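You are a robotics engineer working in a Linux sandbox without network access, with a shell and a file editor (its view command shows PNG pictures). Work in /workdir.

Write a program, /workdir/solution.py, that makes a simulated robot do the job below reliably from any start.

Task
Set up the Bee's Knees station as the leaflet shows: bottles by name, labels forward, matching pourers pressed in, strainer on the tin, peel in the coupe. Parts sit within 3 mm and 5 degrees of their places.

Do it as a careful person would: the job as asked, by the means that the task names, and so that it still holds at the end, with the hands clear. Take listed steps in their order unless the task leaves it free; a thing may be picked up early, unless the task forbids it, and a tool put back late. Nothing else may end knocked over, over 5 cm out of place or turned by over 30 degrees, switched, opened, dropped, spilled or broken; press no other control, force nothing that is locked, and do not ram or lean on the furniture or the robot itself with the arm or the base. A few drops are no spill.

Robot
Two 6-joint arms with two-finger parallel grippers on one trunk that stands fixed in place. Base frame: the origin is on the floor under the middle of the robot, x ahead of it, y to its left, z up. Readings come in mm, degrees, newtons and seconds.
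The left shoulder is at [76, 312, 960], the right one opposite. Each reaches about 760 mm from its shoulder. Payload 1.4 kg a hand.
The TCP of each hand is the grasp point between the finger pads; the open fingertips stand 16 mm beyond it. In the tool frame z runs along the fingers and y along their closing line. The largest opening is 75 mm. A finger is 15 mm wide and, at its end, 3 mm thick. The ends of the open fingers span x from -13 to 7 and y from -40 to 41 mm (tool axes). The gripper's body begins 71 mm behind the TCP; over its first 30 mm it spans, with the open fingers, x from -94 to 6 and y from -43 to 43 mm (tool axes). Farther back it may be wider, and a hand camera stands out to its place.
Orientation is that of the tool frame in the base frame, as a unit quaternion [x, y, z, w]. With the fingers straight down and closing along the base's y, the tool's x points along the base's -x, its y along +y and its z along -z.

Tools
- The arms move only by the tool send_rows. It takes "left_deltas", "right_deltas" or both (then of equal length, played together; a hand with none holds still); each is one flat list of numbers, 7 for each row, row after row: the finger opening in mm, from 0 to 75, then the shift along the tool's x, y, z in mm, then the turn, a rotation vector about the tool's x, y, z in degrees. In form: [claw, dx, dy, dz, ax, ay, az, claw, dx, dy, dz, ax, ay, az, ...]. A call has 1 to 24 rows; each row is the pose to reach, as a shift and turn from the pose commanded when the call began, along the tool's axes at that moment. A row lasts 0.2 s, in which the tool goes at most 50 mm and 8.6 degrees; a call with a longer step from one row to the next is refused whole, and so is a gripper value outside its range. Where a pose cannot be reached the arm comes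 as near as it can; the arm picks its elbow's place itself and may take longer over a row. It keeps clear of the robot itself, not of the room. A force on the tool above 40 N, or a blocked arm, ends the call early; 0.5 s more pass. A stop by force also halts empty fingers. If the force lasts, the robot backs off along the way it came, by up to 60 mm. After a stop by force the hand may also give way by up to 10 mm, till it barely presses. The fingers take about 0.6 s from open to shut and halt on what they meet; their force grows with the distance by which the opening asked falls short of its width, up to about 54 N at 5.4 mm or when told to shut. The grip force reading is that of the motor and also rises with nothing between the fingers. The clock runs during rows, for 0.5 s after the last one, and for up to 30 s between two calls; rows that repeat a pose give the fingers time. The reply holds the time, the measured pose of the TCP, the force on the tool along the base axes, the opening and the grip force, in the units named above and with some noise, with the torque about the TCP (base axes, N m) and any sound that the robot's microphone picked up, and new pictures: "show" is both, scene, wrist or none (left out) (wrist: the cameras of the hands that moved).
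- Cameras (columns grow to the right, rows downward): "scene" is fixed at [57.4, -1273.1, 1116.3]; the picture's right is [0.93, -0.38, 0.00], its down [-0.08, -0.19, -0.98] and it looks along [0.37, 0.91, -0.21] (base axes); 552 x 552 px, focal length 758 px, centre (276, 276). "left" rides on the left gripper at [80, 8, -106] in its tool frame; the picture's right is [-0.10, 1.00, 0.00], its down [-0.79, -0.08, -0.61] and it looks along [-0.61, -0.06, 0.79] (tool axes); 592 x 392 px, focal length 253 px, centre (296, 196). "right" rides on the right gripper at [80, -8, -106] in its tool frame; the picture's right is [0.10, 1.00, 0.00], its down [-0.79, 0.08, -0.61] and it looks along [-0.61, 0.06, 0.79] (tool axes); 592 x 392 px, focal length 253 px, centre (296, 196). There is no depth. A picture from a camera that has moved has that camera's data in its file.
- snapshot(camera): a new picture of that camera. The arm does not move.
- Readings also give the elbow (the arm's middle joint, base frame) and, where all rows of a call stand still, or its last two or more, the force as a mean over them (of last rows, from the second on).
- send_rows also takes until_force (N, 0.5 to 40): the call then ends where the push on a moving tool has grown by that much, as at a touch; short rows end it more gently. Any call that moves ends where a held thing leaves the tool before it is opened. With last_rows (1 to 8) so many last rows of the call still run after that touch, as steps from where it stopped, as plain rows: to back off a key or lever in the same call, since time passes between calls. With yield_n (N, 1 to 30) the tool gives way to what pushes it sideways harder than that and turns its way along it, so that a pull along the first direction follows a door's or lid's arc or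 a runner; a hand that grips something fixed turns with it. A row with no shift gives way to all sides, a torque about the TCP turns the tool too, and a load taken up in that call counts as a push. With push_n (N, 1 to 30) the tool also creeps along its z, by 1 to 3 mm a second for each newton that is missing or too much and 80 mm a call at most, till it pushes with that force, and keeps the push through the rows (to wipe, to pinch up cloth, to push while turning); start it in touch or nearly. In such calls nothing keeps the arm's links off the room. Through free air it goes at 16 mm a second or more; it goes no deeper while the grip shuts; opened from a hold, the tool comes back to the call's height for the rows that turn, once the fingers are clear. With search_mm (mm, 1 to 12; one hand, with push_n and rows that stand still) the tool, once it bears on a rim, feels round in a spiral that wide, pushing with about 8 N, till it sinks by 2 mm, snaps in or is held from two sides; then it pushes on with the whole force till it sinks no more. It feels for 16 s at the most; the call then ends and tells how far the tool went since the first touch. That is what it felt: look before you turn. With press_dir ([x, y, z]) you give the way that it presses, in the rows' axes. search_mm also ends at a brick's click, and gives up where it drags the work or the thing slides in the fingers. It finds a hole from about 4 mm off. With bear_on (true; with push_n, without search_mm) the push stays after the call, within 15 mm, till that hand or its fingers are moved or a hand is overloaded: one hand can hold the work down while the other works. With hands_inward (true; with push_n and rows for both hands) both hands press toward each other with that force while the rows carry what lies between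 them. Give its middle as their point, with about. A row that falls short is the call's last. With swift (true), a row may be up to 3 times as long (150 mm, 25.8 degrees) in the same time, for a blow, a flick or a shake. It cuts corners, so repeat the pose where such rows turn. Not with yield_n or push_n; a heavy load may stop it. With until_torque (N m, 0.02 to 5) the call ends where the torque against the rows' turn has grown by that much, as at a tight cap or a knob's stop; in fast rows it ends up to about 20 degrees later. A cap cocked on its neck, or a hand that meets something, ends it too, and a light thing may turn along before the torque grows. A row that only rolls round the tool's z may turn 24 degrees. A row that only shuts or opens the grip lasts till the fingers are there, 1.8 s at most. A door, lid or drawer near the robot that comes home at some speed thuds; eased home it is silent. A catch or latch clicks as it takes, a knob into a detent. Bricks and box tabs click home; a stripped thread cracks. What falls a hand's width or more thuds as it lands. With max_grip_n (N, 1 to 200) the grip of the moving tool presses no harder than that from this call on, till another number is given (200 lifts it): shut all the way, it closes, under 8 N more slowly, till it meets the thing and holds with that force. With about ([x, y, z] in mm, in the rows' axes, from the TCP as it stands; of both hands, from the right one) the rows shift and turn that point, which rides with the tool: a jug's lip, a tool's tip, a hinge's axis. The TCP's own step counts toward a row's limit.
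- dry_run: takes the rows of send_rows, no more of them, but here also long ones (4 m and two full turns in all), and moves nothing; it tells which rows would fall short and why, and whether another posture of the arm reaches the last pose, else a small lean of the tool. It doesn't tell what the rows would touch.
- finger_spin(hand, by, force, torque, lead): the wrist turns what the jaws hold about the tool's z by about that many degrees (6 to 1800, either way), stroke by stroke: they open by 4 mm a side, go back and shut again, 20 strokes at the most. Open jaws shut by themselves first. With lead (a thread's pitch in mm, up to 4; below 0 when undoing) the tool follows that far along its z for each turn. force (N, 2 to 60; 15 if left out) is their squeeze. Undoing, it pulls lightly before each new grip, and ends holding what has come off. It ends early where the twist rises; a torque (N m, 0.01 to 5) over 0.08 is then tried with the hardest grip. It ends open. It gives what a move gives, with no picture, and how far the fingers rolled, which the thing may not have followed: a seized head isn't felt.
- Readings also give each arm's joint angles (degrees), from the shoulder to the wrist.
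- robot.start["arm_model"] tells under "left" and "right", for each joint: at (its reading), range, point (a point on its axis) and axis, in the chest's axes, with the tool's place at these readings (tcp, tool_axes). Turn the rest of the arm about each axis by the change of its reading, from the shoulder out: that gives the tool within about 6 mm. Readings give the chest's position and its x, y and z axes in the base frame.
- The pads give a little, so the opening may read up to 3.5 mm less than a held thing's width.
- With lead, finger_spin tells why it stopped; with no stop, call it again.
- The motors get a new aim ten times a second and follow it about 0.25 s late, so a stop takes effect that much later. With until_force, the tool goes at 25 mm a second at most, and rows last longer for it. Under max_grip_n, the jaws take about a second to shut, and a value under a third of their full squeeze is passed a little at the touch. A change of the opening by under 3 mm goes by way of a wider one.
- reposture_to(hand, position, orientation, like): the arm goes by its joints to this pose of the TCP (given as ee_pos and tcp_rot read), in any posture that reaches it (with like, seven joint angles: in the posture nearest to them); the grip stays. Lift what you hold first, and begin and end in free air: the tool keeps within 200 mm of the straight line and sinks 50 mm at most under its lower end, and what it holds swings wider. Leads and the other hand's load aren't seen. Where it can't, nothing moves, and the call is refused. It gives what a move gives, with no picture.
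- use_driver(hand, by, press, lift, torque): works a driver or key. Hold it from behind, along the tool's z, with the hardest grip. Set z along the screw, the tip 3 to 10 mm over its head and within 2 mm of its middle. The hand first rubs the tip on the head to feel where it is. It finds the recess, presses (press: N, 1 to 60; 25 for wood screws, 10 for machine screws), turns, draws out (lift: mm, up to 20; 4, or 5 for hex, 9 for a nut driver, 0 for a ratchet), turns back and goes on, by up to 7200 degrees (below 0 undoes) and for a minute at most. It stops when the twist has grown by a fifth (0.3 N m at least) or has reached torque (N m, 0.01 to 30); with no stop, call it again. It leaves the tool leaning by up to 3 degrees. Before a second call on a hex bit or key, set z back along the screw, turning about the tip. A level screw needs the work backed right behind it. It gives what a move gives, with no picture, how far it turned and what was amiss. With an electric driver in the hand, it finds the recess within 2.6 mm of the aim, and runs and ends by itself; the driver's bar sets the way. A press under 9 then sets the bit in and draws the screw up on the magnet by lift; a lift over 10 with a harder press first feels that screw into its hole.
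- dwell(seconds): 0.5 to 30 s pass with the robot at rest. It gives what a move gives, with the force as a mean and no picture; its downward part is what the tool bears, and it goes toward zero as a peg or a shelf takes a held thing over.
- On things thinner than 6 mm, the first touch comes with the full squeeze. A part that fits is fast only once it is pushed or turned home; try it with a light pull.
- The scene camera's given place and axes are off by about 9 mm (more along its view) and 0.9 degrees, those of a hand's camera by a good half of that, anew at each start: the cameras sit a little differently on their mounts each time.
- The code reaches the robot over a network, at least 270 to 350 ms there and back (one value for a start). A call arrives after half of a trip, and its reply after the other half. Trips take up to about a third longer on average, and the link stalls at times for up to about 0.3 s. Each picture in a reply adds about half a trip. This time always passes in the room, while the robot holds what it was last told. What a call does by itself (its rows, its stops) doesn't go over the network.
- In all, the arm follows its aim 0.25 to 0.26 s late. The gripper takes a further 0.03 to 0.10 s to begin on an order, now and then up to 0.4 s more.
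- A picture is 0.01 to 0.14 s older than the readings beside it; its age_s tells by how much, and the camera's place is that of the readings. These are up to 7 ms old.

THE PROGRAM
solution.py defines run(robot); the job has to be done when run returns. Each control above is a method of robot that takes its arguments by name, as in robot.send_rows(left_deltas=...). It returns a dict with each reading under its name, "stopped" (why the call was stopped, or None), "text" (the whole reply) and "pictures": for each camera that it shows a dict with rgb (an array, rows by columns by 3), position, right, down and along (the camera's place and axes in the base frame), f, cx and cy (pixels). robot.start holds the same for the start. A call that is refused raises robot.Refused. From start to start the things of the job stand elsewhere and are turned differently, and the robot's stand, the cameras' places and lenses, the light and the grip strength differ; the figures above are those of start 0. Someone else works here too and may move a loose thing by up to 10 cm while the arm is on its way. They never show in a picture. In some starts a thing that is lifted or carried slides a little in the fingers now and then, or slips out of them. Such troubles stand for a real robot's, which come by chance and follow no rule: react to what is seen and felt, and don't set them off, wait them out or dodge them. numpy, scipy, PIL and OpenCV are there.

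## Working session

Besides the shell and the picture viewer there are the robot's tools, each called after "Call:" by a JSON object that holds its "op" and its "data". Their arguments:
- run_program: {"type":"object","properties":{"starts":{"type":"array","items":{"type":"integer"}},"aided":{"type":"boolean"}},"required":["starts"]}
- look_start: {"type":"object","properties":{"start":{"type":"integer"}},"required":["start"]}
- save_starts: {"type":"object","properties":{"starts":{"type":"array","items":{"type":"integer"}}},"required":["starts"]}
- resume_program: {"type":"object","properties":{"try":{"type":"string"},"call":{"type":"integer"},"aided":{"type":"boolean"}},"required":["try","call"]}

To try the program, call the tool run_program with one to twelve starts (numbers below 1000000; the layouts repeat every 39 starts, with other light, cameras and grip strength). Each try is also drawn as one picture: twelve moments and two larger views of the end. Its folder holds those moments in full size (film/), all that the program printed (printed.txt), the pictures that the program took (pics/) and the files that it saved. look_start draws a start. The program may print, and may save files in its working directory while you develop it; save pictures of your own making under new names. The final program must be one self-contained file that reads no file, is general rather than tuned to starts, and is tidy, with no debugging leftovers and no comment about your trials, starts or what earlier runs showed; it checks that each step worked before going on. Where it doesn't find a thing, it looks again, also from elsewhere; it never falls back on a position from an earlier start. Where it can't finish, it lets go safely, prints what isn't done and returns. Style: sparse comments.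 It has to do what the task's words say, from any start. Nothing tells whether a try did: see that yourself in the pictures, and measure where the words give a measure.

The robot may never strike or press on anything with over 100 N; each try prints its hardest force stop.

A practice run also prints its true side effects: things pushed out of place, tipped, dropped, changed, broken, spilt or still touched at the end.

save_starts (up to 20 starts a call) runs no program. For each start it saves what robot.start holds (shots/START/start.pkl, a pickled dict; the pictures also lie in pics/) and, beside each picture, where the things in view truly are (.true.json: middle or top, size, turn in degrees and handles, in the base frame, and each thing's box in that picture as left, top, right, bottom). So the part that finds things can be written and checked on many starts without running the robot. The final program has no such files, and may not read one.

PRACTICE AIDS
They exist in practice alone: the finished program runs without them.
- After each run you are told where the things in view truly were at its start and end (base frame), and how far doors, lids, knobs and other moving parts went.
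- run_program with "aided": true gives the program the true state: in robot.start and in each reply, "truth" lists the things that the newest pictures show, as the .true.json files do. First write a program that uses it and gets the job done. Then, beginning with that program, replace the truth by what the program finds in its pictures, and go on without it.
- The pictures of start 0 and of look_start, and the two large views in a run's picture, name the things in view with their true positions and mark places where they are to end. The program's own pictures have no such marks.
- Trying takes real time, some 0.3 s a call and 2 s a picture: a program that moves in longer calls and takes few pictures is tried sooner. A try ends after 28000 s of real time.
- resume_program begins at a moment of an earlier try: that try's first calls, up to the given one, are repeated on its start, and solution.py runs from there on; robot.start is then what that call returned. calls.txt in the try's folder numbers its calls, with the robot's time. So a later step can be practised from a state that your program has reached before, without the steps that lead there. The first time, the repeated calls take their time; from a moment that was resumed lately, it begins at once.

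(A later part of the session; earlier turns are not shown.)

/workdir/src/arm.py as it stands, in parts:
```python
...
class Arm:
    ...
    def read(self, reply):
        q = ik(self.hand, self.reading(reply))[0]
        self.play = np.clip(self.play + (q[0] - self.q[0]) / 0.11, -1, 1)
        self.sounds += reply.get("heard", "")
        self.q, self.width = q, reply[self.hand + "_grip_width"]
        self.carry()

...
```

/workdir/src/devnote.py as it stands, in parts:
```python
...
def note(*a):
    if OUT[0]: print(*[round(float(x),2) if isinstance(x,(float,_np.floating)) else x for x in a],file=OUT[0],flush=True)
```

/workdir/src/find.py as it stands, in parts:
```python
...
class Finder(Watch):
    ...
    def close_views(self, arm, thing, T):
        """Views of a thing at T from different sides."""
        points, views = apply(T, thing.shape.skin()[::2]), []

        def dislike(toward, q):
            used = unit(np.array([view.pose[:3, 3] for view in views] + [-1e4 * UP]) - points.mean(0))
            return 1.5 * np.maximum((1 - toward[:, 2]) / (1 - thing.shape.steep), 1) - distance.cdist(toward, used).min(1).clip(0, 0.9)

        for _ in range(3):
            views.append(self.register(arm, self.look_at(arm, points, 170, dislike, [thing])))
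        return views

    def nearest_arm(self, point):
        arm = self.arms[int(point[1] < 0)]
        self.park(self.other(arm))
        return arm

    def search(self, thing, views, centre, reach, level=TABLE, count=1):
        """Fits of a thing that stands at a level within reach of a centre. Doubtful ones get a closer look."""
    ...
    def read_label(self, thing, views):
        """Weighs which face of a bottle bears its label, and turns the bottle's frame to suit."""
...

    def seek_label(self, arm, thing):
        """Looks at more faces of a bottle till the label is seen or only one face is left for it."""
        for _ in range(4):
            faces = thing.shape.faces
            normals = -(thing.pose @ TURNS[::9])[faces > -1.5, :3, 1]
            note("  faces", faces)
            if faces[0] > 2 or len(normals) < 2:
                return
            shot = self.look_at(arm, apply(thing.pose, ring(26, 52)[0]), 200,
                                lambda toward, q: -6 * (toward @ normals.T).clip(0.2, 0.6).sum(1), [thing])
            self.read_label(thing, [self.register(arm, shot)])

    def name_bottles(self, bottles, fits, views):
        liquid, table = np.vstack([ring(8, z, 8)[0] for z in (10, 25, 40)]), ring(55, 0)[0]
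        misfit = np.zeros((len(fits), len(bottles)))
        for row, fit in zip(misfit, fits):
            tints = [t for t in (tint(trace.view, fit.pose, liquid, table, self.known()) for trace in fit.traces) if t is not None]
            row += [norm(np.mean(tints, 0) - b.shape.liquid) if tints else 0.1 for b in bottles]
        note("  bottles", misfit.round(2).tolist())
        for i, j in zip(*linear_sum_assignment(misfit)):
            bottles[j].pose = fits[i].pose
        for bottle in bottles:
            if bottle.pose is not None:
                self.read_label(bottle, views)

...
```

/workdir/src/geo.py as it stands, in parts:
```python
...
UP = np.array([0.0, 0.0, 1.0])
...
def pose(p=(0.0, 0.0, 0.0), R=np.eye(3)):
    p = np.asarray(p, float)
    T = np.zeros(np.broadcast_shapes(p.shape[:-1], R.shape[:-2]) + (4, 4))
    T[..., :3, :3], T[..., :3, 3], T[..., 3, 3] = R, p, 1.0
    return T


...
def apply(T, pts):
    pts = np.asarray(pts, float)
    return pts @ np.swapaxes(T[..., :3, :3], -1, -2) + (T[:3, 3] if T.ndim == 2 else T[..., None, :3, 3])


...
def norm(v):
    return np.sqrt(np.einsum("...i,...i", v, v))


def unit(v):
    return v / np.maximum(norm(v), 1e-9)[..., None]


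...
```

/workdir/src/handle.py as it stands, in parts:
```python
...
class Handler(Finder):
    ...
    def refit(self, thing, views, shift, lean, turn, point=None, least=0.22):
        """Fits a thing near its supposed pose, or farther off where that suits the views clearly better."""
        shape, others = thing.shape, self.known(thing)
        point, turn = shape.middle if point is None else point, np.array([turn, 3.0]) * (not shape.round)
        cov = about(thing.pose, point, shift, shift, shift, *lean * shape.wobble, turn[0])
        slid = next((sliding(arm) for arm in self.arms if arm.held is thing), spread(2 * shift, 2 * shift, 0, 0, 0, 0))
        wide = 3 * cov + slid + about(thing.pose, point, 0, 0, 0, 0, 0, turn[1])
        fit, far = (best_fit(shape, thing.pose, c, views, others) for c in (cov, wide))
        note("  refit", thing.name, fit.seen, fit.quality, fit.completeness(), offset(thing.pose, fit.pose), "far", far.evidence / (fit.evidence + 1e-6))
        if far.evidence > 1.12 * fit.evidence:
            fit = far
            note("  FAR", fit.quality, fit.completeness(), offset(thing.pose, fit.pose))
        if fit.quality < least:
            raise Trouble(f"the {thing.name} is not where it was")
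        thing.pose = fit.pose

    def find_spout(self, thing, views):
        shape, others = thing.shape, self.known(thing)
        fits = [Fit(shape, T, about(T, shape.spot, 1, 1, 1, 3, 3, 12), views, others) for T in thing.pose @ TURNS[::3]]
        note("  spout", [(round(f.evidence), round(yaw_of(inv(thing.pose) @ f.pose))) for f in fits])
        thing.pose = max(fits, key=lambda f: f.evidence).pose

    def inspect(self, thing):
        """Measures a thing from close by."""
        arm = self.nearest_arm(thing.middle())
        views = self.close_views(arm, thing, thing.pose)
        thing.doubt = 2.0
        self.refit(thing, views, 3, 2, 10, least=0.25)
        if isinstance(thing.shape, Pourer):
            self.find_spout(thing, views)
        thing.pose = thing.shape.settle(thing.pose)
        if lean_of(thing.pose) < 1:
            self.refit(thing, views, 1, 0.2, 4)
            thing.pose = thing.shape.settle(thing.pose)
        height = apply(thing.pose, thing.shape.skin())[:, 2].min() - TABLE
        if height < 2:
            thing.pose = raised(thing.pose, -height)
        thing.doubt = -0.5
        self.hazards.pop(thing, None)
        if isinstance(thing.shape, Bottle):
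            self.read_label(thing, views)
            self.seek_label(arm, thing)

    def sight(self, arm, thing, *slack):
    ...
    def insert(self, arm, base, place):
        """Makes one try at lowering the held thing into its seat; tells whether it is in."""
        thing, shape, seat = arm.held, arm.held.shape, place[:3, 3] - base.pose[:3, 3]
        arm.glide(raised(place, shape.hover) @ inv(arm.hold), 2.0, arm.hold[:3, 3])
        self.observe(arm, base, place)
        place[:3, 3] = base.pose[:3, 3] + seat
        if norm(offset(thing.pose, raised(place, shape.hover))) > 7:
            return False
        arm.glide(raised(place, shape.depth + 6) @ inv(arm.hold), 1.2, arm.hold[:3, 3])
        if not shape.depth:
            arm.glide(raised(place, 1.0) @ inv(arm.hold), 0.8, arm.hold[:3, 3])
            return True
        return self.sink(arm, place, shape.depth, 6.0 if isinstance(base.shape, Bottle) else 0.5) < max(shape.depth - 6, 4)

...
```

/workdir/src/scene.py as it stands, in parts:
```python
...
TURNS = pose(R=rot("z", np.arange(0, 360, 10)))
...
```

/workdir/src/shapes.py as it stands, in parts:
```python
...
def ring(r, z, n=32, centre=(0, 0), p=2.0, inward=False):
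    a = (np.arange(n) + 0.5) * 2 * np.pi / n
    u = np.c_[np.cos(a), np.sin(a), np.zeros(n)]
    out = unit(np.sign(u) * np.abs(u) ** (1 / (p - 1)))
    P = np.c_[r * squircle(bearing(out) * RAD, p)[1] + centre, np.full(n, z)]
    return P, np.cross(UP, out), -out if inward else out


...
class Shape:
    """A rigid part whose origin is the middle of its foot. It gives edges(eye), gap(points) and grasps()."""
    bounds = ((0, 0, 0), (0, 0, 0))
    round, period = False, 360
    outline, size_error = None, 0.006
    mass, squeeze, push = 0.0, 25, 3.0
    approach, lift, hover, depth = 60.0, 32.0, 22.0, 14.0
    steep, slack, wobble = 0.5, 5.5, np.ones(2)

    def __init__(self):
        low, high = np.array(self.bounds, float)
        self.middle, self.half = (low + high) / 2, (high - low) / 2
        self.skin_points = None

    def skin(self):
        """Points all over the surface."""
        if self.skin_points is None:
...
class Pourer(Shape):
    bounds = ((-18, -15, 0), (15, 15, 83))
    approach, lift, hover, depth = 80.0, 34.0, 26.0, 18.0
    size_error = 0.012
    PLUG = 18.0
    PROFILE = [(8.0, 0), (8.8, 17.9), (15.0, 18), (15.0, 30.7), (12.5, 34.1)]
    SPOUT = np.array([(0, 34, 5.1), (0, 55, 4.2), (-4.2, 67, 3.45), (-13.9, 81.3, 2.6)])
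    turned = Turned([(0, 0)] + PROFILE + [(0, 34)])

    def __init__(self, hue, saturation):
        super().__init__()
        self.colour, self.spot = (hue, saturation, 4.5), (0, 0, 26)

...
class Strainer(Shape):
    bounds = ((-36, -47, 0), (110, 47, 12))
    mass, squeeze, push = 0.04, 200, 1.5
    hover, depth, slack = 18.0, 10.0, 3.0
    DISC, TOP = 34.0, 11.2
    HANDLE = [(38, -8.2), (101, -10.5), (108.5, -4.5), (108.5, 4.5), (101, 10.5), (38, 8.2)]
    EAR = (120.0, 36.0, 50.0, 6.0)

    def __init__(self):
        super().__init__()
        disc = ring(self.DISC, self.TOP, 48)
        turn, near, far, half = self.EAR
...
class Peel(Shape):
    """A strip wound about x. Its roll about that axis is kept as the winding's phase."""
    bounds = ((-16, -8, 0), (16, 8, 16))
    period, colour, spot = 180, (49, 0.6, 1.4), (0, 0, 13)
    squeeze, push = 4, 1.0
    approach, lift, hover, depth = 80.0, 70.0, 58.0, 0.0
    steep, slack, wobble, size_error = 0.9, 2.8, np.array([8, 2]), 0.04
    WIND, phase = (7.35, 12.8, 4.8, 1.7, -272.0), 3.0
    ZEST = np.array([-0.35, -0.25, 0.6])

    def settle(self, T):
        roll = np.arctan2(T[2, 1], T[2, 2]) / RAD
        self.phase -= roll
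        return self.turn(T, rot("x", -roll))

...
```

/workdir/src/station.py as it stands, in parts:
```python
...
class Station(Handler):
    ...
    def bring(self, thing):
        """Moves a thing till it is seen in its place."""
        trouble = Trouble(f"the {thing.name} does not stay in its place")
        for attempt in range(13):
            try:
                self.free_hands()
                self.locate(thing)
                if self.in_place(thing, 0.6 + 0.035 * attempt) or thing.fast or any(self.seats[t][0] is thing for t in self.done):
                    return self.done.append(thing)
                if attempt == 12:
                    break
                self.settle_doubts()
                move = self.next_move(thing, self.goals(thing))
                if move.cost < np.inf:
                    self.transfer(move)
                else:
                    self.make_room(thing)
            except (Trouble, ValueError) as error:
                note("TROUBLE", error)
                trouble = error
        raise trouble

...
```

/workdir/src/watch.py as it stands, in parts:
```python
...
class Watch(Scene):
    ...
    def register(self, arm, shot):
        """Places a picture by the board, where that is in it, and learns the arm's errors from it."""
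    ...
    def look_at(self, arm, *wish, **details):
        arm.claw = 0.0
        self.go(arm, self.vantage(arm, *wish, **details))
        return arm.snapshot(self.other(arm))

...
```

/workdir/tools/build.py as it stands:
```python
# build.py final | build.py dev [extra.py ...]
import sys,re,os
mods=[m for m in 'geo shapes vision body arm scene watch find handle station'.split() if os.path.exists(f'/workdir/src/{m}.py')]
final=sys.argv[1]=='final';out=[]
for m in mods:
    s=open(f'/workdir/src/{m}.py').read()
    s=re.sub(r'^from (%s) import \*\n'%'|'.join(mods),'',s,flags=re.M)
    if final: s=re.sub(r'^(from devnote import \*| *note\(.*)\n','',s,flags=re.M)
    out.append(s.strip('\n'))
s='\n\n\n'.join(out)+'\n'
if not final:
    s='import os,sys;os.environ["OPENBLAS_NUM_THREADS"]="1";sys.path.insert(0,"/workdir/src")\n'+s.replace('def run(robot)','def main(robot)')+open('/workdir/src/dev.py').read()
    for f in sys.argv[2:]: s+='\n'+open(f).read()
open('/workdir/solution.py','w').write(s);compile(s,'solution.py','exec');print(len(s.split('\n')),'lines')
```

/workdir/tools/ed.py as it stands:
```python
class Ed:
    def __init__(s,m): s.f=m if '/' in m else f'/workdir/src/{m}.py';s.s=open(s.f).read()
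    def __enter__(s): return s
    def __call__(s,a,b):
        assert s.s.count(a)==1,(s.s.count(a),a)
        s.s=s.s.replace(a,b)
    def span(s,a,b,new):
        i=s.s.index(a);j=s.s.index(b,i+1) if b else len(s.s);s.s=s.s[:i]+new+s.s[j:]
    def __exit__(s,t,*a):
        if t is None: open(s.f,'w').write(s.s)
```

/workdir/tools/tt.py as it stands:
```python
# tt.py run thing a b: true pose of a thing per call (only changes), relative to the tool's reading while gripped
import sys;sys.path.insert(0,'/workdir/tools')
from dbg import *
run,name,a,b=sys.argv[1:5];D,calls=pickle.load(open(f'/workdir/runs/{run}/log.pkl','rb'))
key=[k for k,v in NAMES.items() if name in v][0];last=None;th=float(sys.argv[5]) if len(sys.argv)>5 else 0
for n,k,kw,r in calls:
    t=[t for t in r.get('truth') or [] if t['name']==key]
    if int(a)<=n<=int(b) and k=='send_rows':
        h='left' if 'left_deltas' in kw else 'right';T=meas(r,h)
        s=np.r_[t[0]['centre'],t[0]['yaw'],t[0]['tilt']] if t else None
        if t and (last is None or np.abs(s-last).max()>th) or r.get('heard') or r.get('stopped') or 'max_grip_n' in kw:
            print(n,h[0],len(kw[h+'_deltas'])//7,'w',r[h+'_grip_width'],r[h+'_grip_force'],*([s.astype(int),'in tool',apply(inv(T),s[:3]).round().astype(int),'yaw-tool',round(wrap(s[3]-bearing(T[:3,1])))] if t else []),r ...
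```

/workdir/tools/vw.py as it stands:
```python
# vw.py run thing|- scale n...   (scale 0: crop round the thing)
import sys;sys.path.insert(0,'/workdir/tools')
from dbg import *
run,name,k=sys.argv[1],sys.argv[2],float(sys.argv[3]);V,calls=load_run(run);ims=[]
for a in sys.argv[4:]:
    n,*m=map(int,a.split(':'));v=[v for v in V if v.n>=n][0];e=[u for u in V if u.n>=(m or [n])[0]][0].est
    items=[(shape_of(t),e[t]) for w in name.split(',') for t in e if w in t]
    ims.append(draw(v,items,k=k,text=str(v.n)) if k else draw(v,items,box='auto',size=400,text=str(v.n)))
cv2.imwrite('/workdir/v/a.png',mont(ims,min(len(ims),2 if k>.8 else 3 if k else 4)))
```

```bash
cd /workdir; python tools/tt.py 033_start27 'lemon' 300 1469 | tail -12; python tools/tt.py 033_start11 'orange' 850 900; python tools/tt.py 033_start17 'green' 480 520;  python tools/tt.py 033_start28 'green' 545 590; cat tools/bias.py
```

```text
722 r 5 w 28.6 20.4 [509 -81 834 -84   0] in tool [63  3 78] yaw-tool 143  
765 r 3 w 28.6 22.6 [509 -81 834 -84   0] in tool [-149  163   45] yaw-tool 140  
826 r 3 w 28.6 21.2 [509 -81 834 -84   0] in tool [ 15  76 115] yaw-tool 143  
831 r 2 w 28.6 21.2 [509 -81 834 -84   0] in tool [ 13  76 116] yaw-tool 142 snap 
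870 r 3 w 4.4 28.2 [509 -81 834 -84   0] in tool [ 267  293 -219] yaw-tool -134  
947 r 3 w 17.7 55.3 [509 -81 834 -84   0] in tool [-138  318  -63] yaw-tool -180  
1012 l 3 w 18.5 55.5 [509 -81 834 -84   0] in tool [-153 -120   65] yaw-tool 174  
1082 l 3 w 45.8 14.1 [509 -81 834 -84   0] in tool [  41 -420  -22] yaw-tool 176  
1164 l 3 w 4.7 27.2 [509 -81 834 -84   0] in tool [-220  121  249] yaw-tool -94  
1282 r 3 w 15.1 5.4 [509 -81 834 -84   0] in tool [ 369  154 -218] yaw-tool -87  
1340 r 3 w 15.6 2.5 [509 -81 834 -84   0] in tool [ -82 -115   13] yaw-tool 87  
1402 r 3 w 15.6 2.7 [509 -81 834 -84   0] in tool [ -93 -107   17] yaw-tool 92  
850 r 1 w 28.6 22.5 [ 541 -142  949  -87    1] in tool [ 0 -3  2] yaw-tool 144  
851 r 1 w 28.6 22.5 [ 541 -142  948  -87    1] in tool [-1 -2  2] yaw-tool 144  
852 r 1 w 28.6 23.5 [ 541 -142  947  -87    1] in tool [-1 -1  2] yaw-tool 144  
853 r 3 w 49.6 0.0 [ 541 -142  944  -87    0] in tool [ 1 -2  4] yaw-tool 144  
877 r 3 w 28.5 22.8 [ 541 -142  944  -86    0] in tool [-2 -2  0] yaw-tool 145  
882 r 2 w 28.5 22.9 [ 541 -142  943  -86    0] in tool [-4  0 -1] yaw-tool 146 snap 
883 r 5 w 28.5 22.4 [ 542 -142  943  -86    0] in tool [-2 -2  1] yaw-tool 145  
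884 r 2 w 28.5 22.7 [ 541 -142  943  -86    0] in tool [-2 -1  0] yaw-tool 145  
480 r 13 w 28.6 24.0 [525  88 978 -93   4] in tool [ 7 -6  3] yaw-tool 120  
481 r 1 w 28.6 23.8 [523  90 972 -92   4] in tool [ 7 -6  2] yaw-tool 121  
482 r 1 w 28.6 23.7 [523  90 969 -92   4] in tool [ 7 -6  2] yaw-tool 121  
483 l 17 w 0.0 39.1 [522  91 969 -92   4] in tool [ 51 -76   2] yaw-tool 166  
486 l 20 w 0.0 38.1 [522  91 968 -92   4] in tool [-29 -85  45] yaw-tool -91  
495 r 2 w 28.6 23.2 [522  94 966 -92   1] in tool [ 7 -6  2] yaw-tool 121  
496 r 1 w 28.6 23.9 [522  96 964 -92   1] in tool [ 7 -5  3] yaw-tool 121  
497 r 1 w 28.6 23.6 [522  95 961 -92   0] in tool [ 7 -6  3] yaw-tool 121  
498 r 1 w 28.6 23.4 [523  96 961 -92   1] in tool [ 7 -5  3] yaw-tool 121  
499 r 1 w 28.6 23.3 [522  95 955 -92   0] in tool [ 8 -4  3] yaw-tool 121  
500 r 1 w 28.6 23.3 [522  95 950 -92   0] in tool [ 7 -5  3] yaw-tool 121  
501 r 1 w 28.6 24.0 [522  95 943 -92   0] in tool [ 7 -5  3] yaw-tool 121 snap 
503 r 3 w 49.6 0.0 [523  95 943 -92   0] in tool [ 7 -6  3] yaw-tool 121  
547 l 6 w 0.0 37.9 [482  99 944 -93   0] in tool [-24  11  95] yaw-tool 111  
562 l 3 w 28.8 21.7 [482  98 944 -95   0] in tool [ 5  2 -1] yaw-tool -141  
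563 l 1 w 28.8 21.5 [483  98 944 -95   0] in tool [ 5  2 -1] yaw-tool -141  
567 l 2 w 28.8 21.8 [483  99 943 -95   0] in tool [ 4  2 -1] yaw-tool -141 snap 
# bias.py prefix...: true final offsets in the board's frame, per thing
import sys,glob;sys.path.insert(0,'/workdir/tools')
from dbg import *
np.set_printoptions(precision=1,suppress=True,linewidth=200)
G={'strainer':(-95,-50,120,180),'peel':(95,-50,81,0)}
for x,b,p,t in zip(Board.COLUMNS,('gin','lemon','honey'),('green','yellow','orange'),('tin','jigger','coupe')):
    G[b+' bottle']=x,56,10,0;G[p+' pourer']=x,56,162,0;G[t]=x,-50,10,0
E={n:[] for n in G}
for run in sorted(r for p in sys.argv[1:] for r in glob.glob(f'/workdir/runs/{p}*')):
    try: D,calls=pickle.load(open(run+'/log.pkl','rb'))
    except Exception: continue
    tr={}
    for c in calls:
        for t in c[3].get('truth') or []: tr[NAMES.get(t['name'])]=t
    if 'board' not in tr: continue
    B=true_pose(tr['board']);y=tr['board']['yaw']
    for n,g in G.items():
        s=shape_of(n);d=apply(inv(B),apply(true_pose(tr[n]),s.middle))-apply(pose(g[:3],rot('z',g[3])),s.middle);a=0 if s.round else wrap(tr[n]['yaw']-y-g[3],180 if n=='peel' else 360)
        if norm(d)<12 and abs(a)<20: E[n].append(np.r_[d,a])
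for n,e in E.items(): print(n,len(e),'mean',np.mean(e,0),'sd',np.std(e,0),'max',norm(np.array(e)[:,:3]).max().round(1))
print(tr['strainer'])
```

```bash
cd /workdir; python tools/bias.py 032 033 | head -11; cat tools/yawst.py; python tools/tt.py 033_start27 'lemon' 310 345 | tail -5; grep -n "in place? lemon bottle" -B12 runs/033_start27/notes.txt | grep -v "route\|step" | sed -n 18,30p | cut -c1-150
```

```text
strainer 19 mean [-0.2  1.1 -1.  -0.1] sd [1.1 1.1 0.  0.4] max 3.7
peel 19 mean [ 0.2  0.5 -0.1 -0.2] sd [1.  1.3 0.3 1.3] max 4.3
gin bottle 19 mean [ 0.3  0.2 -1.  -0.2] sd [0.8 0.8 0.  0.9] max 2.2
green pourer 19 mean [ 0.3  0.3 -0.5 -0.5] sd [0.8 0.8 0.  1.4] max 2.0
tin 19 mean [-0.2  0.4 -1.   0. ] sd [0.8 1.  0.  0. ] max 2.4
lemon bottle 19 mean [ 0.1  0.4 -1.   0.1] sd [0.9 0.8 0.  1.3] max 2.5
yellow pourer 19 mean [ 0.2  0.4 -0.5  0.1] sd [0.9 0.8 0.  1.2] max 2.3
jigger 19 mean [ 0.3  0.6 -1.5  0. ] sd [0.8 0.5 0.  0. ] max 2.2
honey bottle 19 mean [ 0.1  0.7 -1.   0.5] sd [0.7 1.  0.  0.6] max 2.8
orange pourer 19 mean [ 0.1  0.7 -0.5  0.8] sd [0.6 1.  0.  1.3] max 2.7
coupe 19 mean [-0.2  0.3 -1.   0. ] sd [0.7 0.9 0.  0. ] max 2.5
# yaw error of the pourers' estimates: before the pick, once held, after observe, final estimate | true final
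import sys,glob;sys.path.insert(0,'/workdir/tools')
from dbg import *
R=[]
for run in sorted(glob.glob(f'/workdir/runs/{sys.argv[1]}*')):
    D,calls=pickle.load(open(run+'/log.pkl','rb'));D.sort(key=lambda d:d['n'])
    for name in ('green pourer','yellow pourer','orange pourer'):
        def err(d,e=None):
            t=d['truth'][name];e=e or d
            return wrap(yaw_of(e['est'][name])-yaw_of(e['est']['board'])-t['yaw']+d['truth']['station board']['yaw'])
        H=[i for i,d in enumerate(D) if name in d['held']]
        if not H or H[-1]+4>=len(D): continue
        b=H[-1];a=b
        while a-1 in H: a-=1
        t=D[b+3]['truth']
        R.append([err(D[a-2]),err(D[a]),err(D[a+1]),err(D[b+1]),err(D[b+3],D[b+4]),wrap(t[name]['yaw']-t['station board']['yaw'])])
        print(run.split('start')[-1],name[:2],np.round(R[-1],1),[D[i]['truth'][name]['tilt'] for i in (a-2,a,b,b+1)])
print('rms',np.sqrt(np.mean(np.square(R),0)),'mean',np.mean(R,0))
322 l 1 w 29.1 54.8 [509 -80 846 -84   0] in tool [58  0 48] yaw-tool -105  
323 l 1 w 29.1 55.0 [509 -80 839 -84   0] in tool [57  1 47] yaw-tool -105  
324 l 1 w 29.1 55.2 [509 -81 834 -85   0] in tool [58  0 47] yaw-tool -106  
327 l 2 w 29.1 55.6 [510 -81 834 -85   0] in tool [57  0 48] yaw-tool -106  
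328 l 3 w 60.3 0.0 [509 -81 834 -85   0] in tool [57  0 47] yaw-tool -106  
300-  faces [ 0. -3. -3. -3.]
301: in place? lemon bottle [   8.4 -187.3   10.     0.     0.   -90.5]
--
356-335  look right board 68.0 0.67 1.64 [ 1.8  1.3 -0.1  0.1 -0.3  0. ]
358-338  look right board 66.6 0.6 1.47 [-0.  -0.7 -0.1 -0.1  0.  -0. ]
360-342  look right board 50.8 0.77 1.39 [ 0.  -0.6 -0.3 -0.1  0.   0. ]
361-  refit lemon bottle 277.2 0.46 0.37 [ 0.8  0.5 -2.4 -0.2 -0.4 -0.4] far 0.97
362-  refit lemon bottle 276.8 0.46 0.37 [ 0.2 -0.1 -0.  -0.1 -0.1 -0.2] far 0.99
363-  faces [ 0. -3. -3. -3.]
364: in place? lemon bottle [-0.4  0.4  0.8  0.   0.   1. ]
--
1401-1454  look left board 58.8 0.65 0.92 [-0.2  0.4 -0.1  0.   0.   0. ]
1404-1459  look right board 32.0 0.52 0.5 [-0.1  0.3 -0.   0.   0.   0. ]
```

```bash
cd /workdir; sed -n 228,258p src/shapes.py; python tools/vw.py 033_start27 'lemon bottle' 1.0 335 338 342 1454 2>&1 | tail -3
```

```text
class Bottle(Shape):
    bounds = ((-27, -27, 0), (27, 27, 170))
    mass, squeeze = 0.4, 200
    HEIGHT, FACE = 170.0, 26.5
    LABEL = (17.1, 29.8, 55.3, 73.2)
    PROFILE = [(25.9, 0, 1.26), (25.9, 85, 1.26), (24.2, 97, 1.32), (20.9, 112, 1.57), (17.5, 125, 1.85),
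               (15.3, 136, 2.0), (14.5, 146, 2.0), (14.5, 165, 2.0), (15.1, 167, 2.0), (15.1, 170, 2.0)]
    LIQUID = (23.9, 79.5)
    LIP = (13.4, 169.3, 1.4)
    outline, period = ring(*LIP[:2]), 90
    turned = Turned([(0, 0, 0)] + PROFILE + [(0, 170, 0)])

    def __init__(self, ink, liquid):
        """Takes the tints of the label's band and of the liquid. Faces holds the odds of each to bear the label."""
        super().__init__()
        self.ink, self.liquid, self.faces = np.array(ink), np.array(liquid), np.zeros(4)

    def edges(self, eye):
        rows = [contour(self.PROFILE, np.arange(8, 84, 5), eye),
                contour(self.PROFILE, np.arange(90, 162, 6), eye, weight=0.6),
                tube(ring(*self.LIP[:2], 20), eye, self.LIP[2], 0.8),
                crease(ring(*self.LIQUID, 32, p=1.25), eye, weight=0.4),
                crease(ring(25.0, 0.7, 32, p=1.25), eye, weight=0.4, facing=(0.1, 2))]
        if self.faces[0] > 0.5 and unit(eye - (0, -self.FACE, 52))[1] < -0.25:
            a, low, mid, high = self.LABEL
            y, out = -self.FACE, (0, -1, 0)
            frame = strokes([(-a, y, low), (a, y, low), (a, y, high), (-a, y, high)], out, 4)
            band = strokes([(-a, y, mid), (a, y, mid)], out, 4, False)
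            rows += [crease(frame, eye, weight=2.0), crease(band, eye, LIGHTER, 2.0)]
        return np.vstack(rows)
```

View /workdir/v/a.png

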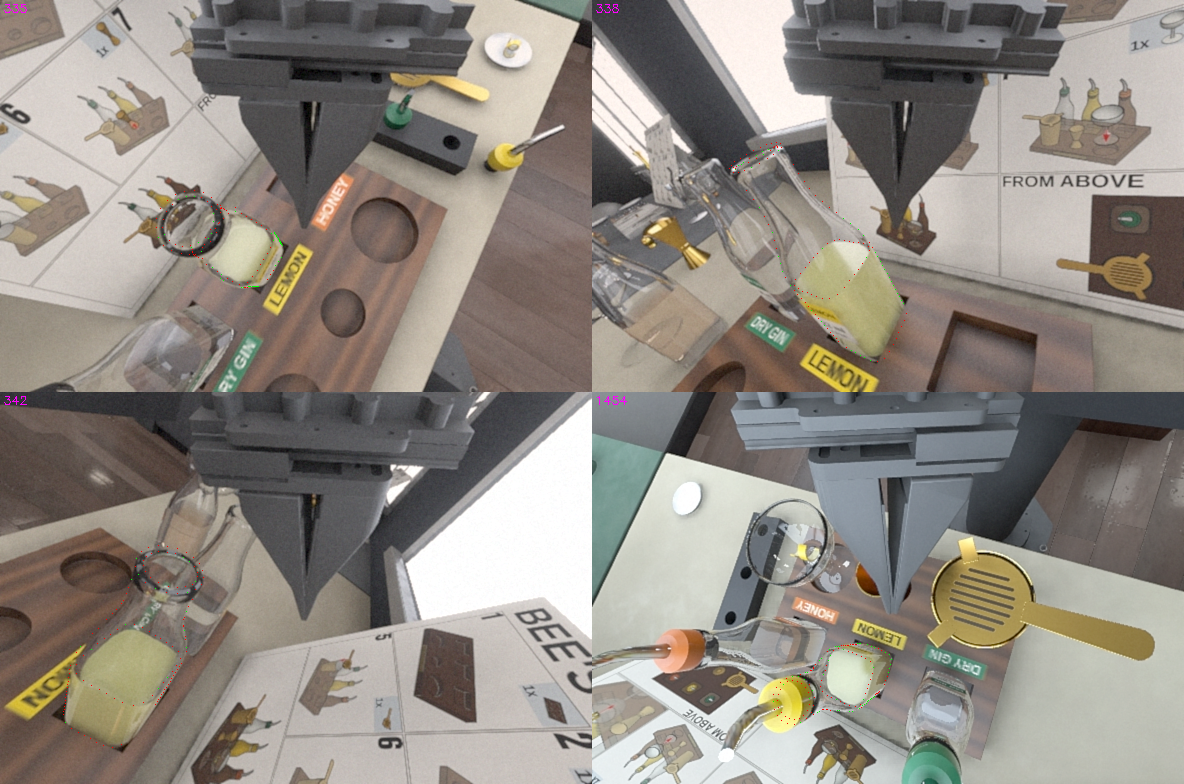

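```bash
cd /workdir; n=$(grep -n "REPLY 230" runs/033_start20/notes.txt | cut -d: -f1); sed -n "$((n-14)),$((n+3))p" runs/033_start20/notes.txt | cut -c1-250; python tools/tt.py 033_start20 gin 200 260 2; echo; python tools/tt.py 033_start7 jigger 963 1040 3;  grep -v "step\|look\|route\|pin " runs/033_start20/notes.txt | head -50 | cut -c1-130
```

```text
  route left 24 4
218  look left board 0.0 0.0 0.0 [0. 0. 0. 0. 0. 0.]
  refit gin bottle 41.6 0.39 0.34 [-1.2  0.4 -1.4 -0.  -0.   0.1] far 1.0
   step [705.9 160.  935.7] miss [ 0.7 -2.  -0.  -0.1 -0.3  0.1] lag [-0.1  0.1 -0.  -0.2  0.1  0.1] push 0.0 [-4.1, 1.0, -0.8]
   step [715.6 159.2 920.6] miss [ 0.3 -0.1 -0.9 -0.1 -0.1  0.1] lag [-0.1  0.1  0.  -0.4  0.2  0.1] push 0.0 [-3.4, 1.1, 0.6]
222  look left board 0.0 0.0 0.0 [0. 0. 0. 0. 0. 0.]
  refit gin bottle 53.0 0.26 0.15 [-1.3  0.8  1.9  0.1  0.   0.1] far 0.98
   step [720.8 159.2 912.4] miss [ 0.9  1.7 -0.6 -0.  -0.1  0.4] lag [-0.1  0.2 -0.  -0.4  0.3  0.2] push 0.0 [-7.3, 2.1, 0.3]
   step [724.5 158.9 906.5] miss [0.7 2.1 0.5 0.2 0.2 0.1] lag [ 0.   0.3 -0.3 -0.1  0.3  0.1] push 0.0 [-6.8, 2.2, 0.0]
   step [727.2 158.7 902.2] miss [-0.8  1.6 -1.   0.2  0.5 -0.2] lag [ 0.2  0.3 -0.4  0.2  0.1  0. ] push 0.0 [-3.7, 1.0, -0.3]
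   step [727.2 158.7 902.2] miss [-1.6 -0.2 -1.1 -0.   0.5 -0.1] lag [ 0.1  0.2 -0.3  0.5  0.   0.1] push 0.0 [-1.6, -0.1, 0.7]
   step [727.2 158.7 902.2] miss [-0.5 -0.6 -0.4  0.   0.  -0.2] lag [ 0.1  0.2 -0.2  0.4 -0.1  0. ] push 0.0 [0.3, 0.2, -0.2]
 gripped 29.6 30.0
   step [727.2 158.7 908.2] miss [ 1.1 -0.1  4.7 -0.  -0.6  0.1] lag [ 0.1  0.  -0.2  0.3  0.  -0. ] push 0.0 [3.5, -1.6, -3.2]
  REPLY 230 stopped in row 2 (left hand): the arm was blocked; the commanded pose is now the measured one {'stopped in row 2 (left hand)': 'the arm was blocked; the commanded pose is now the measured one'}
TROUBLE the left arm stopped: stopped in row 2 (left hand): the arm was blocked; the commanded pose is now the measured one
   step [721.1 160.8 922.1] miss [-3.3  0.3 -6.   0.2  1.8 -0. ] lag [-0.   0.2 -0.4  1.2 -0.1  0.1] push 0.0 [-1.9, 0.7, -4.7]
SET DOWN gin bottle [704.8 164.5 740. ]
200 l 14 w 0.0 39.1 [746 162 825 -73   0] in tool [ 11 -61 143] yaw-tool -88  
228 l 3 w 29.6 52.3 [746 162 825 -73   0] in tool [84  0 48] yaw-tool -158  
230 l 2 w 29.6 51.9 [740 164 826 -73   1] in tool [84  1 49] yaw-tool -158  stopped in row 2 (le
231 l 8 w 29.6 52.2 [745 164 851 -73   0] in tool [88  2 49] yaw-tool -158  
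233 l 6 w 29.6 52.3 [718 165 854 -88   0] in tool [87 -2 48] yaw-tool -158  
236 l 3 w 29.6 52.2 [720 165 846 -88   1] in tool [87 -3 48] yaw-tool -158  
237 l 1 w 29.6 51.9 [718 166 837 -89   1] in tool [86 -2 47] yaw-tool -159  
239 l 1 w 29.6 51.7 [718 167 833 -89   0] in tool [86 -2 48] yaw-tool -159  
241 l 1 w 29.6 52.1 [718 168 829 -89   0] in tool [87 -2 48] yaw-tool -159  
244 l 1 w 29.6 51.7 [717 168 825 -89   0] in tool [86  1 47] yaw-tool -158  
246 l 1 w 29.6 52.6 [720 168 825 -89   0] in tool [87  1 48] yaw-tool -158  

964 l 8 w 0.0 41.8 [423 230 786 -14   0] in tool [36 45 67] yaw-tool -140  
972 l 18 w 0.0 42.1 [510 252 786 -12   0] in tool [-21  50 152] yaw-tool -61  
1039 l 3 w 44.9 12.6 [510 252 787 -12   0] in tool [20  0 45] yaw-tool -132  
  fingers 0.56 [-0.1 -0.5 -0.  -0.1 -0.   0.1]
  fingers 0.71 [-1.1 -1.  -1.   0.  -0.  -0.1]
  leaflet [(285, np.float64(0.55)), (334, np.float64(0.6)), (462, np.float64(0.73)), (463, np.float64(0.73)), (311, np.float64(0.5
  search holder [ 490.1 -306.3  739.8] 86.97 0.15 q 0.76 0.71 131.78 231.0 4
  search tin [ 601.3 -413.2  739.1] 0.0 0.41 q 0.51 0.49 142.6 352.6 4
  search jigger [405.9 123.6 740.1] -0.0 0.05 q 0.61 0.45 117.71 217.4 4
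  search strainer [ 488.8 -405.8  740.2] -177.31 0.22 q 0.76 0.73 192.9 360.0 4
  search dish [ 526.5 -523.5  739.7] -0.0 0.07 q 0.89 0.88 101.16 160.0 4
  search coupe [448.  282.  739.9] 0.0 0.27 q 0.68 0.42 181.65 433.0 4
  search green pourer [ 488.5 -306.   745. ] -81.07 3.54 q 0.5 0.37 109.85 307.2 4
  search yellow pourer [ 362.2 -302.4  738.5] -2.65 0.84 q 0.46 0.37 135.54 371.8 4
  search orange pourer [ 560.9 -310.2  745.5] -95.32 0.78 q 0.56 0.45 124.4 331.2 4
  search peel [ 524.9 -523.1  744.1] 79.45 0.84 q 0.38 0.35 82.51 291.0 4
  search gin bottle [499.8 103.2 740. ] 22.43 0.25 q 0.45 0.4 106.53 336.0 4
  search gin bottle [626.8 240.5 740.7] 4.57 0.36 q 0.4 0.36 100.69 357.6 4
  search gin bottle [ 464.  -541.2  740. ] 46.82 0.23 q 0.06 0.05 16.45 362.0 4
  search gin bottle [ 463.7 -540.1  739.6] 0.63 0.04 q 0.05 0.02 12.32 369.2 4
  search gin bottle [ 717.9 -335.2  740.4] 33.05 0.15 q 0.08 0.03 15.14 225.8 4
  search gin bottle [748.5 172.3 740.2] 51.96 0.28 q 0.12 0.11 31.76 365.4 4
  search gin bottle [787.7 409.8 739.7] 9.86 0.27 q 0.08 0.07 27.6 366.8 4
  search gin bottle [ 447.2 -393.9  739.9] 0.78 0.05 q 0.07 0.05 16.35 337.2 4
  bottles [[0.18, 0.23, 0.03], [0.31, 0.07, 0.24]]
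  search gin bottle [736.1 156.6 740.4] 20.73 0.25 q 0.43 0.33 121.06 383.2 4
  bottles [[0.16]]
 plan gin bottle cost 1.4 1.34 0.06
CHECKPOINT 175 gin bottle
  refit gin bottle 483.6 0.48 0.35 [-0.1 -0.2  0.5 -0.   0.8 -4.2] far 1.0
  refit gin bottle 483.2 0.48 0.32 [-0.4  0.   0.2 -0.1  0.3 -1. ] far 0.97
  faces [ 4.  0.  0. -3.]
 in place? gin bottle [-208.1 -171.9   10.     0.    -0.   -16.2]
 plan gin bottle cost 1.62 1.56 0.06
MOVE gin bottle left [ -3.6  -6.2 161.7] 115.0 to [528.9 -15.  750. ] -90.58
  refit gin bottle 41.6 0.34 0.27 [-0.6  1.2 -1.4  0.1  0.   0. ] far 1.12
  FAR 0.38 0.31 [12.9 -2.5 -2.8 -0.1 -0.2  0.8]
  doubt gin bottle 0.1 0.72
  refit gin bottle 54.0 0.13 0.03 [-0.1  0.8  2.   0.1 -0.   0.1] far 1.14
  FAR 0.13 0.0 [-1.8 -2.9 -2.5 -0.2  0.1 -0.1]
TROUBLE the gin bottle is not where it was
  doubt gin bottle 0.18 0.99
  refit gin bottle 573.2 0.47 0.35 [-13.1   2.7   1.8   0.    0.8  -1. ] far 0.84
  refit gin bottle 473.6 0.48 0.37 [-1.   0.2  0.7  0.2  0.1 -0.2] far 0.98
  faces [ 4.  0.  0. -3.]
 in place? gin bottle [-208.  -172.1   10.     0.    -0.   -15.8]
 plan gin bottle cost 3.03 2.99 0.04
MOVE gin bottle left [ -2.5  -6.8 161.7] 115.0 to [528.9 -15.  750. ] -90.58
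  refit gin bottle 41.6 0.39 0.34 [-1.2  0.4 -1.4 -0.  -0.   0.1] far 1.0
  refit gin bottle 53.0 0.26 0.15 [-1.3  0.8  1.9  0.1  0.   0.1] far 0.98
 gripped 29.6 30.0
  REPLY 230 stopped in row 2 (left hand): the arm was blocked; the commanded pose is now the measured one {'stopped in row 2 (left
TROUBLE the left arm stopped: stopped in row 2 (left hand): the arm was blocked; the commanded pose is now the measured one
```

```bash
cd /workdir; python - <<'EOF'
import glob,re
import numpy as np
for f in sorted(glob.glob('runs/03[23]_*/notes.txt')):
    L=open(f).read().split('\n');o=[]
    for i,l in enumerate(L):
        if l.strip().startswith('FAR'):
            p=L[i-1];a=np.array(re.search(r'\[(.*)\]',p)[1].split(),float);b=np.array(re.search(r'\[(.*)\]',l)[1].split(),float)
            name=re.search(r'refit ([a-z ]+) ([\d.]+)',p)
            if np.linalg.norm(a-b)>4.5: o.append(f"{name[1][:3]}{name[1].split()[-1][0]} s{float(name[2]):.0f} r{p.split()[-1]} {a.round().astype(int).tolist()}->{b.round().astype(int).tolist()}".replace(', ',','))
    print(f.split('/')[1],' | '.join(o))
EOF
```

```text
032_start1 yelp s79 r1.19 [1,0,0,0,0,0]->[5,0,-1,0,0,-2] | yelp s285 r1.66 [1,-2,0,0,0,-1]->[-1,-7,1,0,0,-1] | peep s51 r1.6 [0,0,1,0,0,0]->[0,-1,0,-6,-1,-2]
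032_start14 
032_start15 orap s282 r1.23 [3,1,3,2,-7,1]->[7,-3,4,3,-5,-1]
032_start2 peep s46 r1.32 [-1,-1,0,0,1,0]->[1,-2,0,-8,-1,1]
032_start25 
032_start26 lemb s64 r1.15 [0,0,0,0,0,0]->[-4,-3,0,-1,2,-1] | couc s312 r1.25 [-4,-1,2,0,1,0]->[-2,10,5,-2,-2,0] | peep s156 r1.16 [2,0,0,1,-4,0]->[2,0,-1,-4,-4,2]
032_start3 
032_start30 honb s56 r1.14 [0,0,0,0,0,0]->[2,4,0,3,-2,-1] | strs s14 r1.22 [0,0,0,0,0,0]->[3,0,-3,0,0,-1] | peep s46 r1.3 [0,0,0,-1,0,0]->[2,-1,0,-7,-4,0]
032_start31 peep s49 r1.23 [-1,0,0,0,1,0]->[0,2,-2,0,0,4]
032_start6 peep s47 r1.27 [1,0,1,0,-1,0]->[1,-2,1,-8,-2,1]
033_start11 lemb s52 r1.21 [1,1,0,0,0,0]->[10,14,2,4,-3,0] | honb s60 r1.13 [-1,-1,0,0,0,0]->[-4,5,1,4,3,0] | honb s49 r1.36 [0,0,0,0,0,0]->[8,10,0,4,-3,0] | orap s70 r1.12 [0,0,0,0,0,0]->[3,2,0,2,-3,-1]
033_start13 lemb s447 r1.6 [-4,-2,1,-1,1,-3]->[-4,-2,-6,0,1,-4] | honb s59 r1.16 [-1,0,0,0,0,0]->[-5,-5,1,-3,3,-1] | orap s74 r1.2 [0,0,0,0,0,0]->[3,2,-1,2,-3,-2]
033_start14 ginb s47 r1.23 [0,1,0,0,0,0]->[-1,3,1,2,1,3] | strs s13 r1.38 [0,0,0,0,0,1]->[-2,-1,-4,-1,4,0] | peep s47 r1.26 [-1,0,0,-1,0,0]->[1,-2,-1,-6,-2,1]
033_start17 grep s74 r1.23 [0,0,0,0,0,0]->[-1,0,-1,-4,2,4]
033_start20 ginb s42 r1.12 [-1,1,-1,0,0,0]->[13,-2,-3,0,0,1] | ginb s54 r1.14 [0,1,2,0,0,0]->[-2,-3,-2,0,0,0] | lemb s41 r1.18 [2,-1,2,0,0,0]->[5,-8,3,0,0,0] | lemb s56 r1.91 [0,0,0,0,0,0]->[-3,6,-2,0,0,1] | yelp s66 r1.17 [0,0,0,0,0,0]->[2,2,0,1,-2,3] | strs s22 r1.59 [-1,0,-2,0,0,0]->[-2,0,-11,0,4,0] | strs s21 r1.17 [0,0,-1,0,0,0]->[5,-1,-4,0,-1,-1] | peep s46 r1.16 [-1,-1,1,0,1,0]->[-2,-6,-2,-3,1,1] | peep s190 r1.35 [-1,0,1,-4,0,0]->[-1,-4,5,-8,2,-2] | peep s150 r1.2 [-2,0,1,2,4,0]->[-4,1,0,4,8,3]
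033_start23 honb s52 r1.33 [0,0,1,0,0,0]->[2,-20,2,-6,-1,1] | honb s417 r2.29 [-7,2,-2,0,2,0]->[-20,-3,-1,-2,6,-5]
033_start24 lemb s59 r1.19 [0,0,0,0,0,0]->[5,2,-1,1,-3,0]
033_start27 lemb s50 r1.4 [0,-1,0,0,0,-1]->[-4,0,2,0,1,-4] | yelp s72 r1.15 [0,0,0,0,0,0]->[6,-1,-1,0,-1,-1]
033_start28 ginb s64 r1.19 [0,0,0,0,0,0]->[0,0,0,0,0,6] | lemb s58 r1.47 [0,-1,0,0,0,0]->[10,-16,2,-4,-2,0] | lemb s495 r1.78 [-10,1,-2,0,3,1]->[-16,-8,-1,-2,4,0] | peep s44 r1.14 [0,0,0,-1,0,0]->[1,-1,0,-6,-3,1]
033_start7 ginb s47 r1.28 [0,1,2,0,0,0]->[-10,0,0,0,6,-2] | lemb s51 r1.46 [0,0,0,0,0,0]->[-3,-5,2,-2,1,-2] | strs s21 r1.17 [0,-1,0,0,0,0]->[3,2,-3,0,0,0] | jigj s76 r1.48 [1,0,0,0,0,0]->[-3,-4,2,0,0,0] | jigj s209 r1.7 [-1,-3,0,1,0,0]->[-2,3,1,-4,-2,0] | couc s83 r1.26 [1,-2,0,-1,0,0]->[4,1,-1,1,-2,0]
```

```bash
cd /workdir; cat > /tmp/e3.py <<'EOF'
import sys;sys.path.insert(0,'/workdir/tools')
from ed import Ed
with Ed('shapes') as e:
    e("    steep, slack, wobble = 0.5, 5.5, np.ones(2)\n","    steep, fronts, slack, wobble = 0.5, [], 6.0, np.ones(2)\n")
    e("    outline, period = ring(*LIP[:2]), 90\n","    outline, period, fronts = ring(*LIP[:2]), 90, [(0, -1, 0)]\n")
    e("    size_error = 0.012\n","    size_error, fronts = 0.012, [(1, 0, 0), (-1, 0, 0)]\n")
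    e("hover, depth, slack = 18.0, 10.0, 3.0","hover, depth, slack = 18.0, 10.0, 3.2")
    e("0.9, 2.8, np.array([8, 2])","0.9, 3.2, np.array([8, 2])")
with Ed('find') as e:
    e.span('''        """Views of a thing at T from different sides."""''','''    def nearest_arm''','''        """Views of a thing at T from different sides, first from those that show best how it is turned."""
        points, views = apply(T, thing.shape.skin()[::2]), []

        def dislike(toward, q):
            used = unit(np.array([view.pose[:3, 3] for view in views] + [-1e4 * UP]) - points.mean(0))
            flat = np.maximum((1 - toward[:, 2]) / (1 - thing.shape.steep), 1)
            return 1.5 * flat - distance.cdist(toward, used).min(1).clip(0, 0.9) - 1.5 * toward @ T[:3, :3] @ front

        for front in (thing.shape.fronts + [(0, 0, 0)] * 3)[:4]:
            views.append(self.register(arm, self.look_at(arm, points, 170, dislike, [thing])))
        return views

''')
with Ed('handle') as e:
    e("if far.evidence > 1.12 * fit.evidence:","if far.evidence > 1.08 * fit.evidence + 4:")
    e('''            self.find_spout(thing, views)
        thing.pose''','''            self.find_spout(thing, views)
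        if isinstance(thing.shape, Bottle):
            self.seek_label(arm, thing, views)
        thing.pose''')
    e('''        if isinstance(thing.shape, Bottle):
            self.read_label(thing, views)
            self.seek_label(arm, thing)
''','')
    e("6.0 if isinstance(base.shape, Bottle)","8.5 if isinstance(base.shape, Bottle)")
with Ed('find') as e:
    e.span('''    def seek_label(self, arm, thing):''','''    def name_bottles''','''    def seek_label(self, arm, thing, views):
        """Adds views of more faces of a bottle till the label is seen or only one face is left for it."""
        self.read_label(thing, views)
        for _ in range(4):
            faces = thing.shape.faces
            normals = -(thing.pose @ TURNS[::9])[faces > -1.5, :3, 1]
            note("  faces", faces)
            if faces[0] > 2 or len(normals) < 2:
                return
            shot = self.look_at(arm, apply(thing.pose, ring(26, 52)[0]), 200,
                                lambda toward, q: -6 * (toward @ normals.T).clip(0.2, 0.6).sum(1), [thing])
            views.append(self.register(arm, shot))
            self.read_label(thing, views[-1:])

''')
with Ed('station') as e:
    e("0.6 + 0.035 * attempt","0.5 + 0.04 * attempt")
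EOF
python /tmp/e3.py; python tools/build.py dev
```

```text
2252 lines
```

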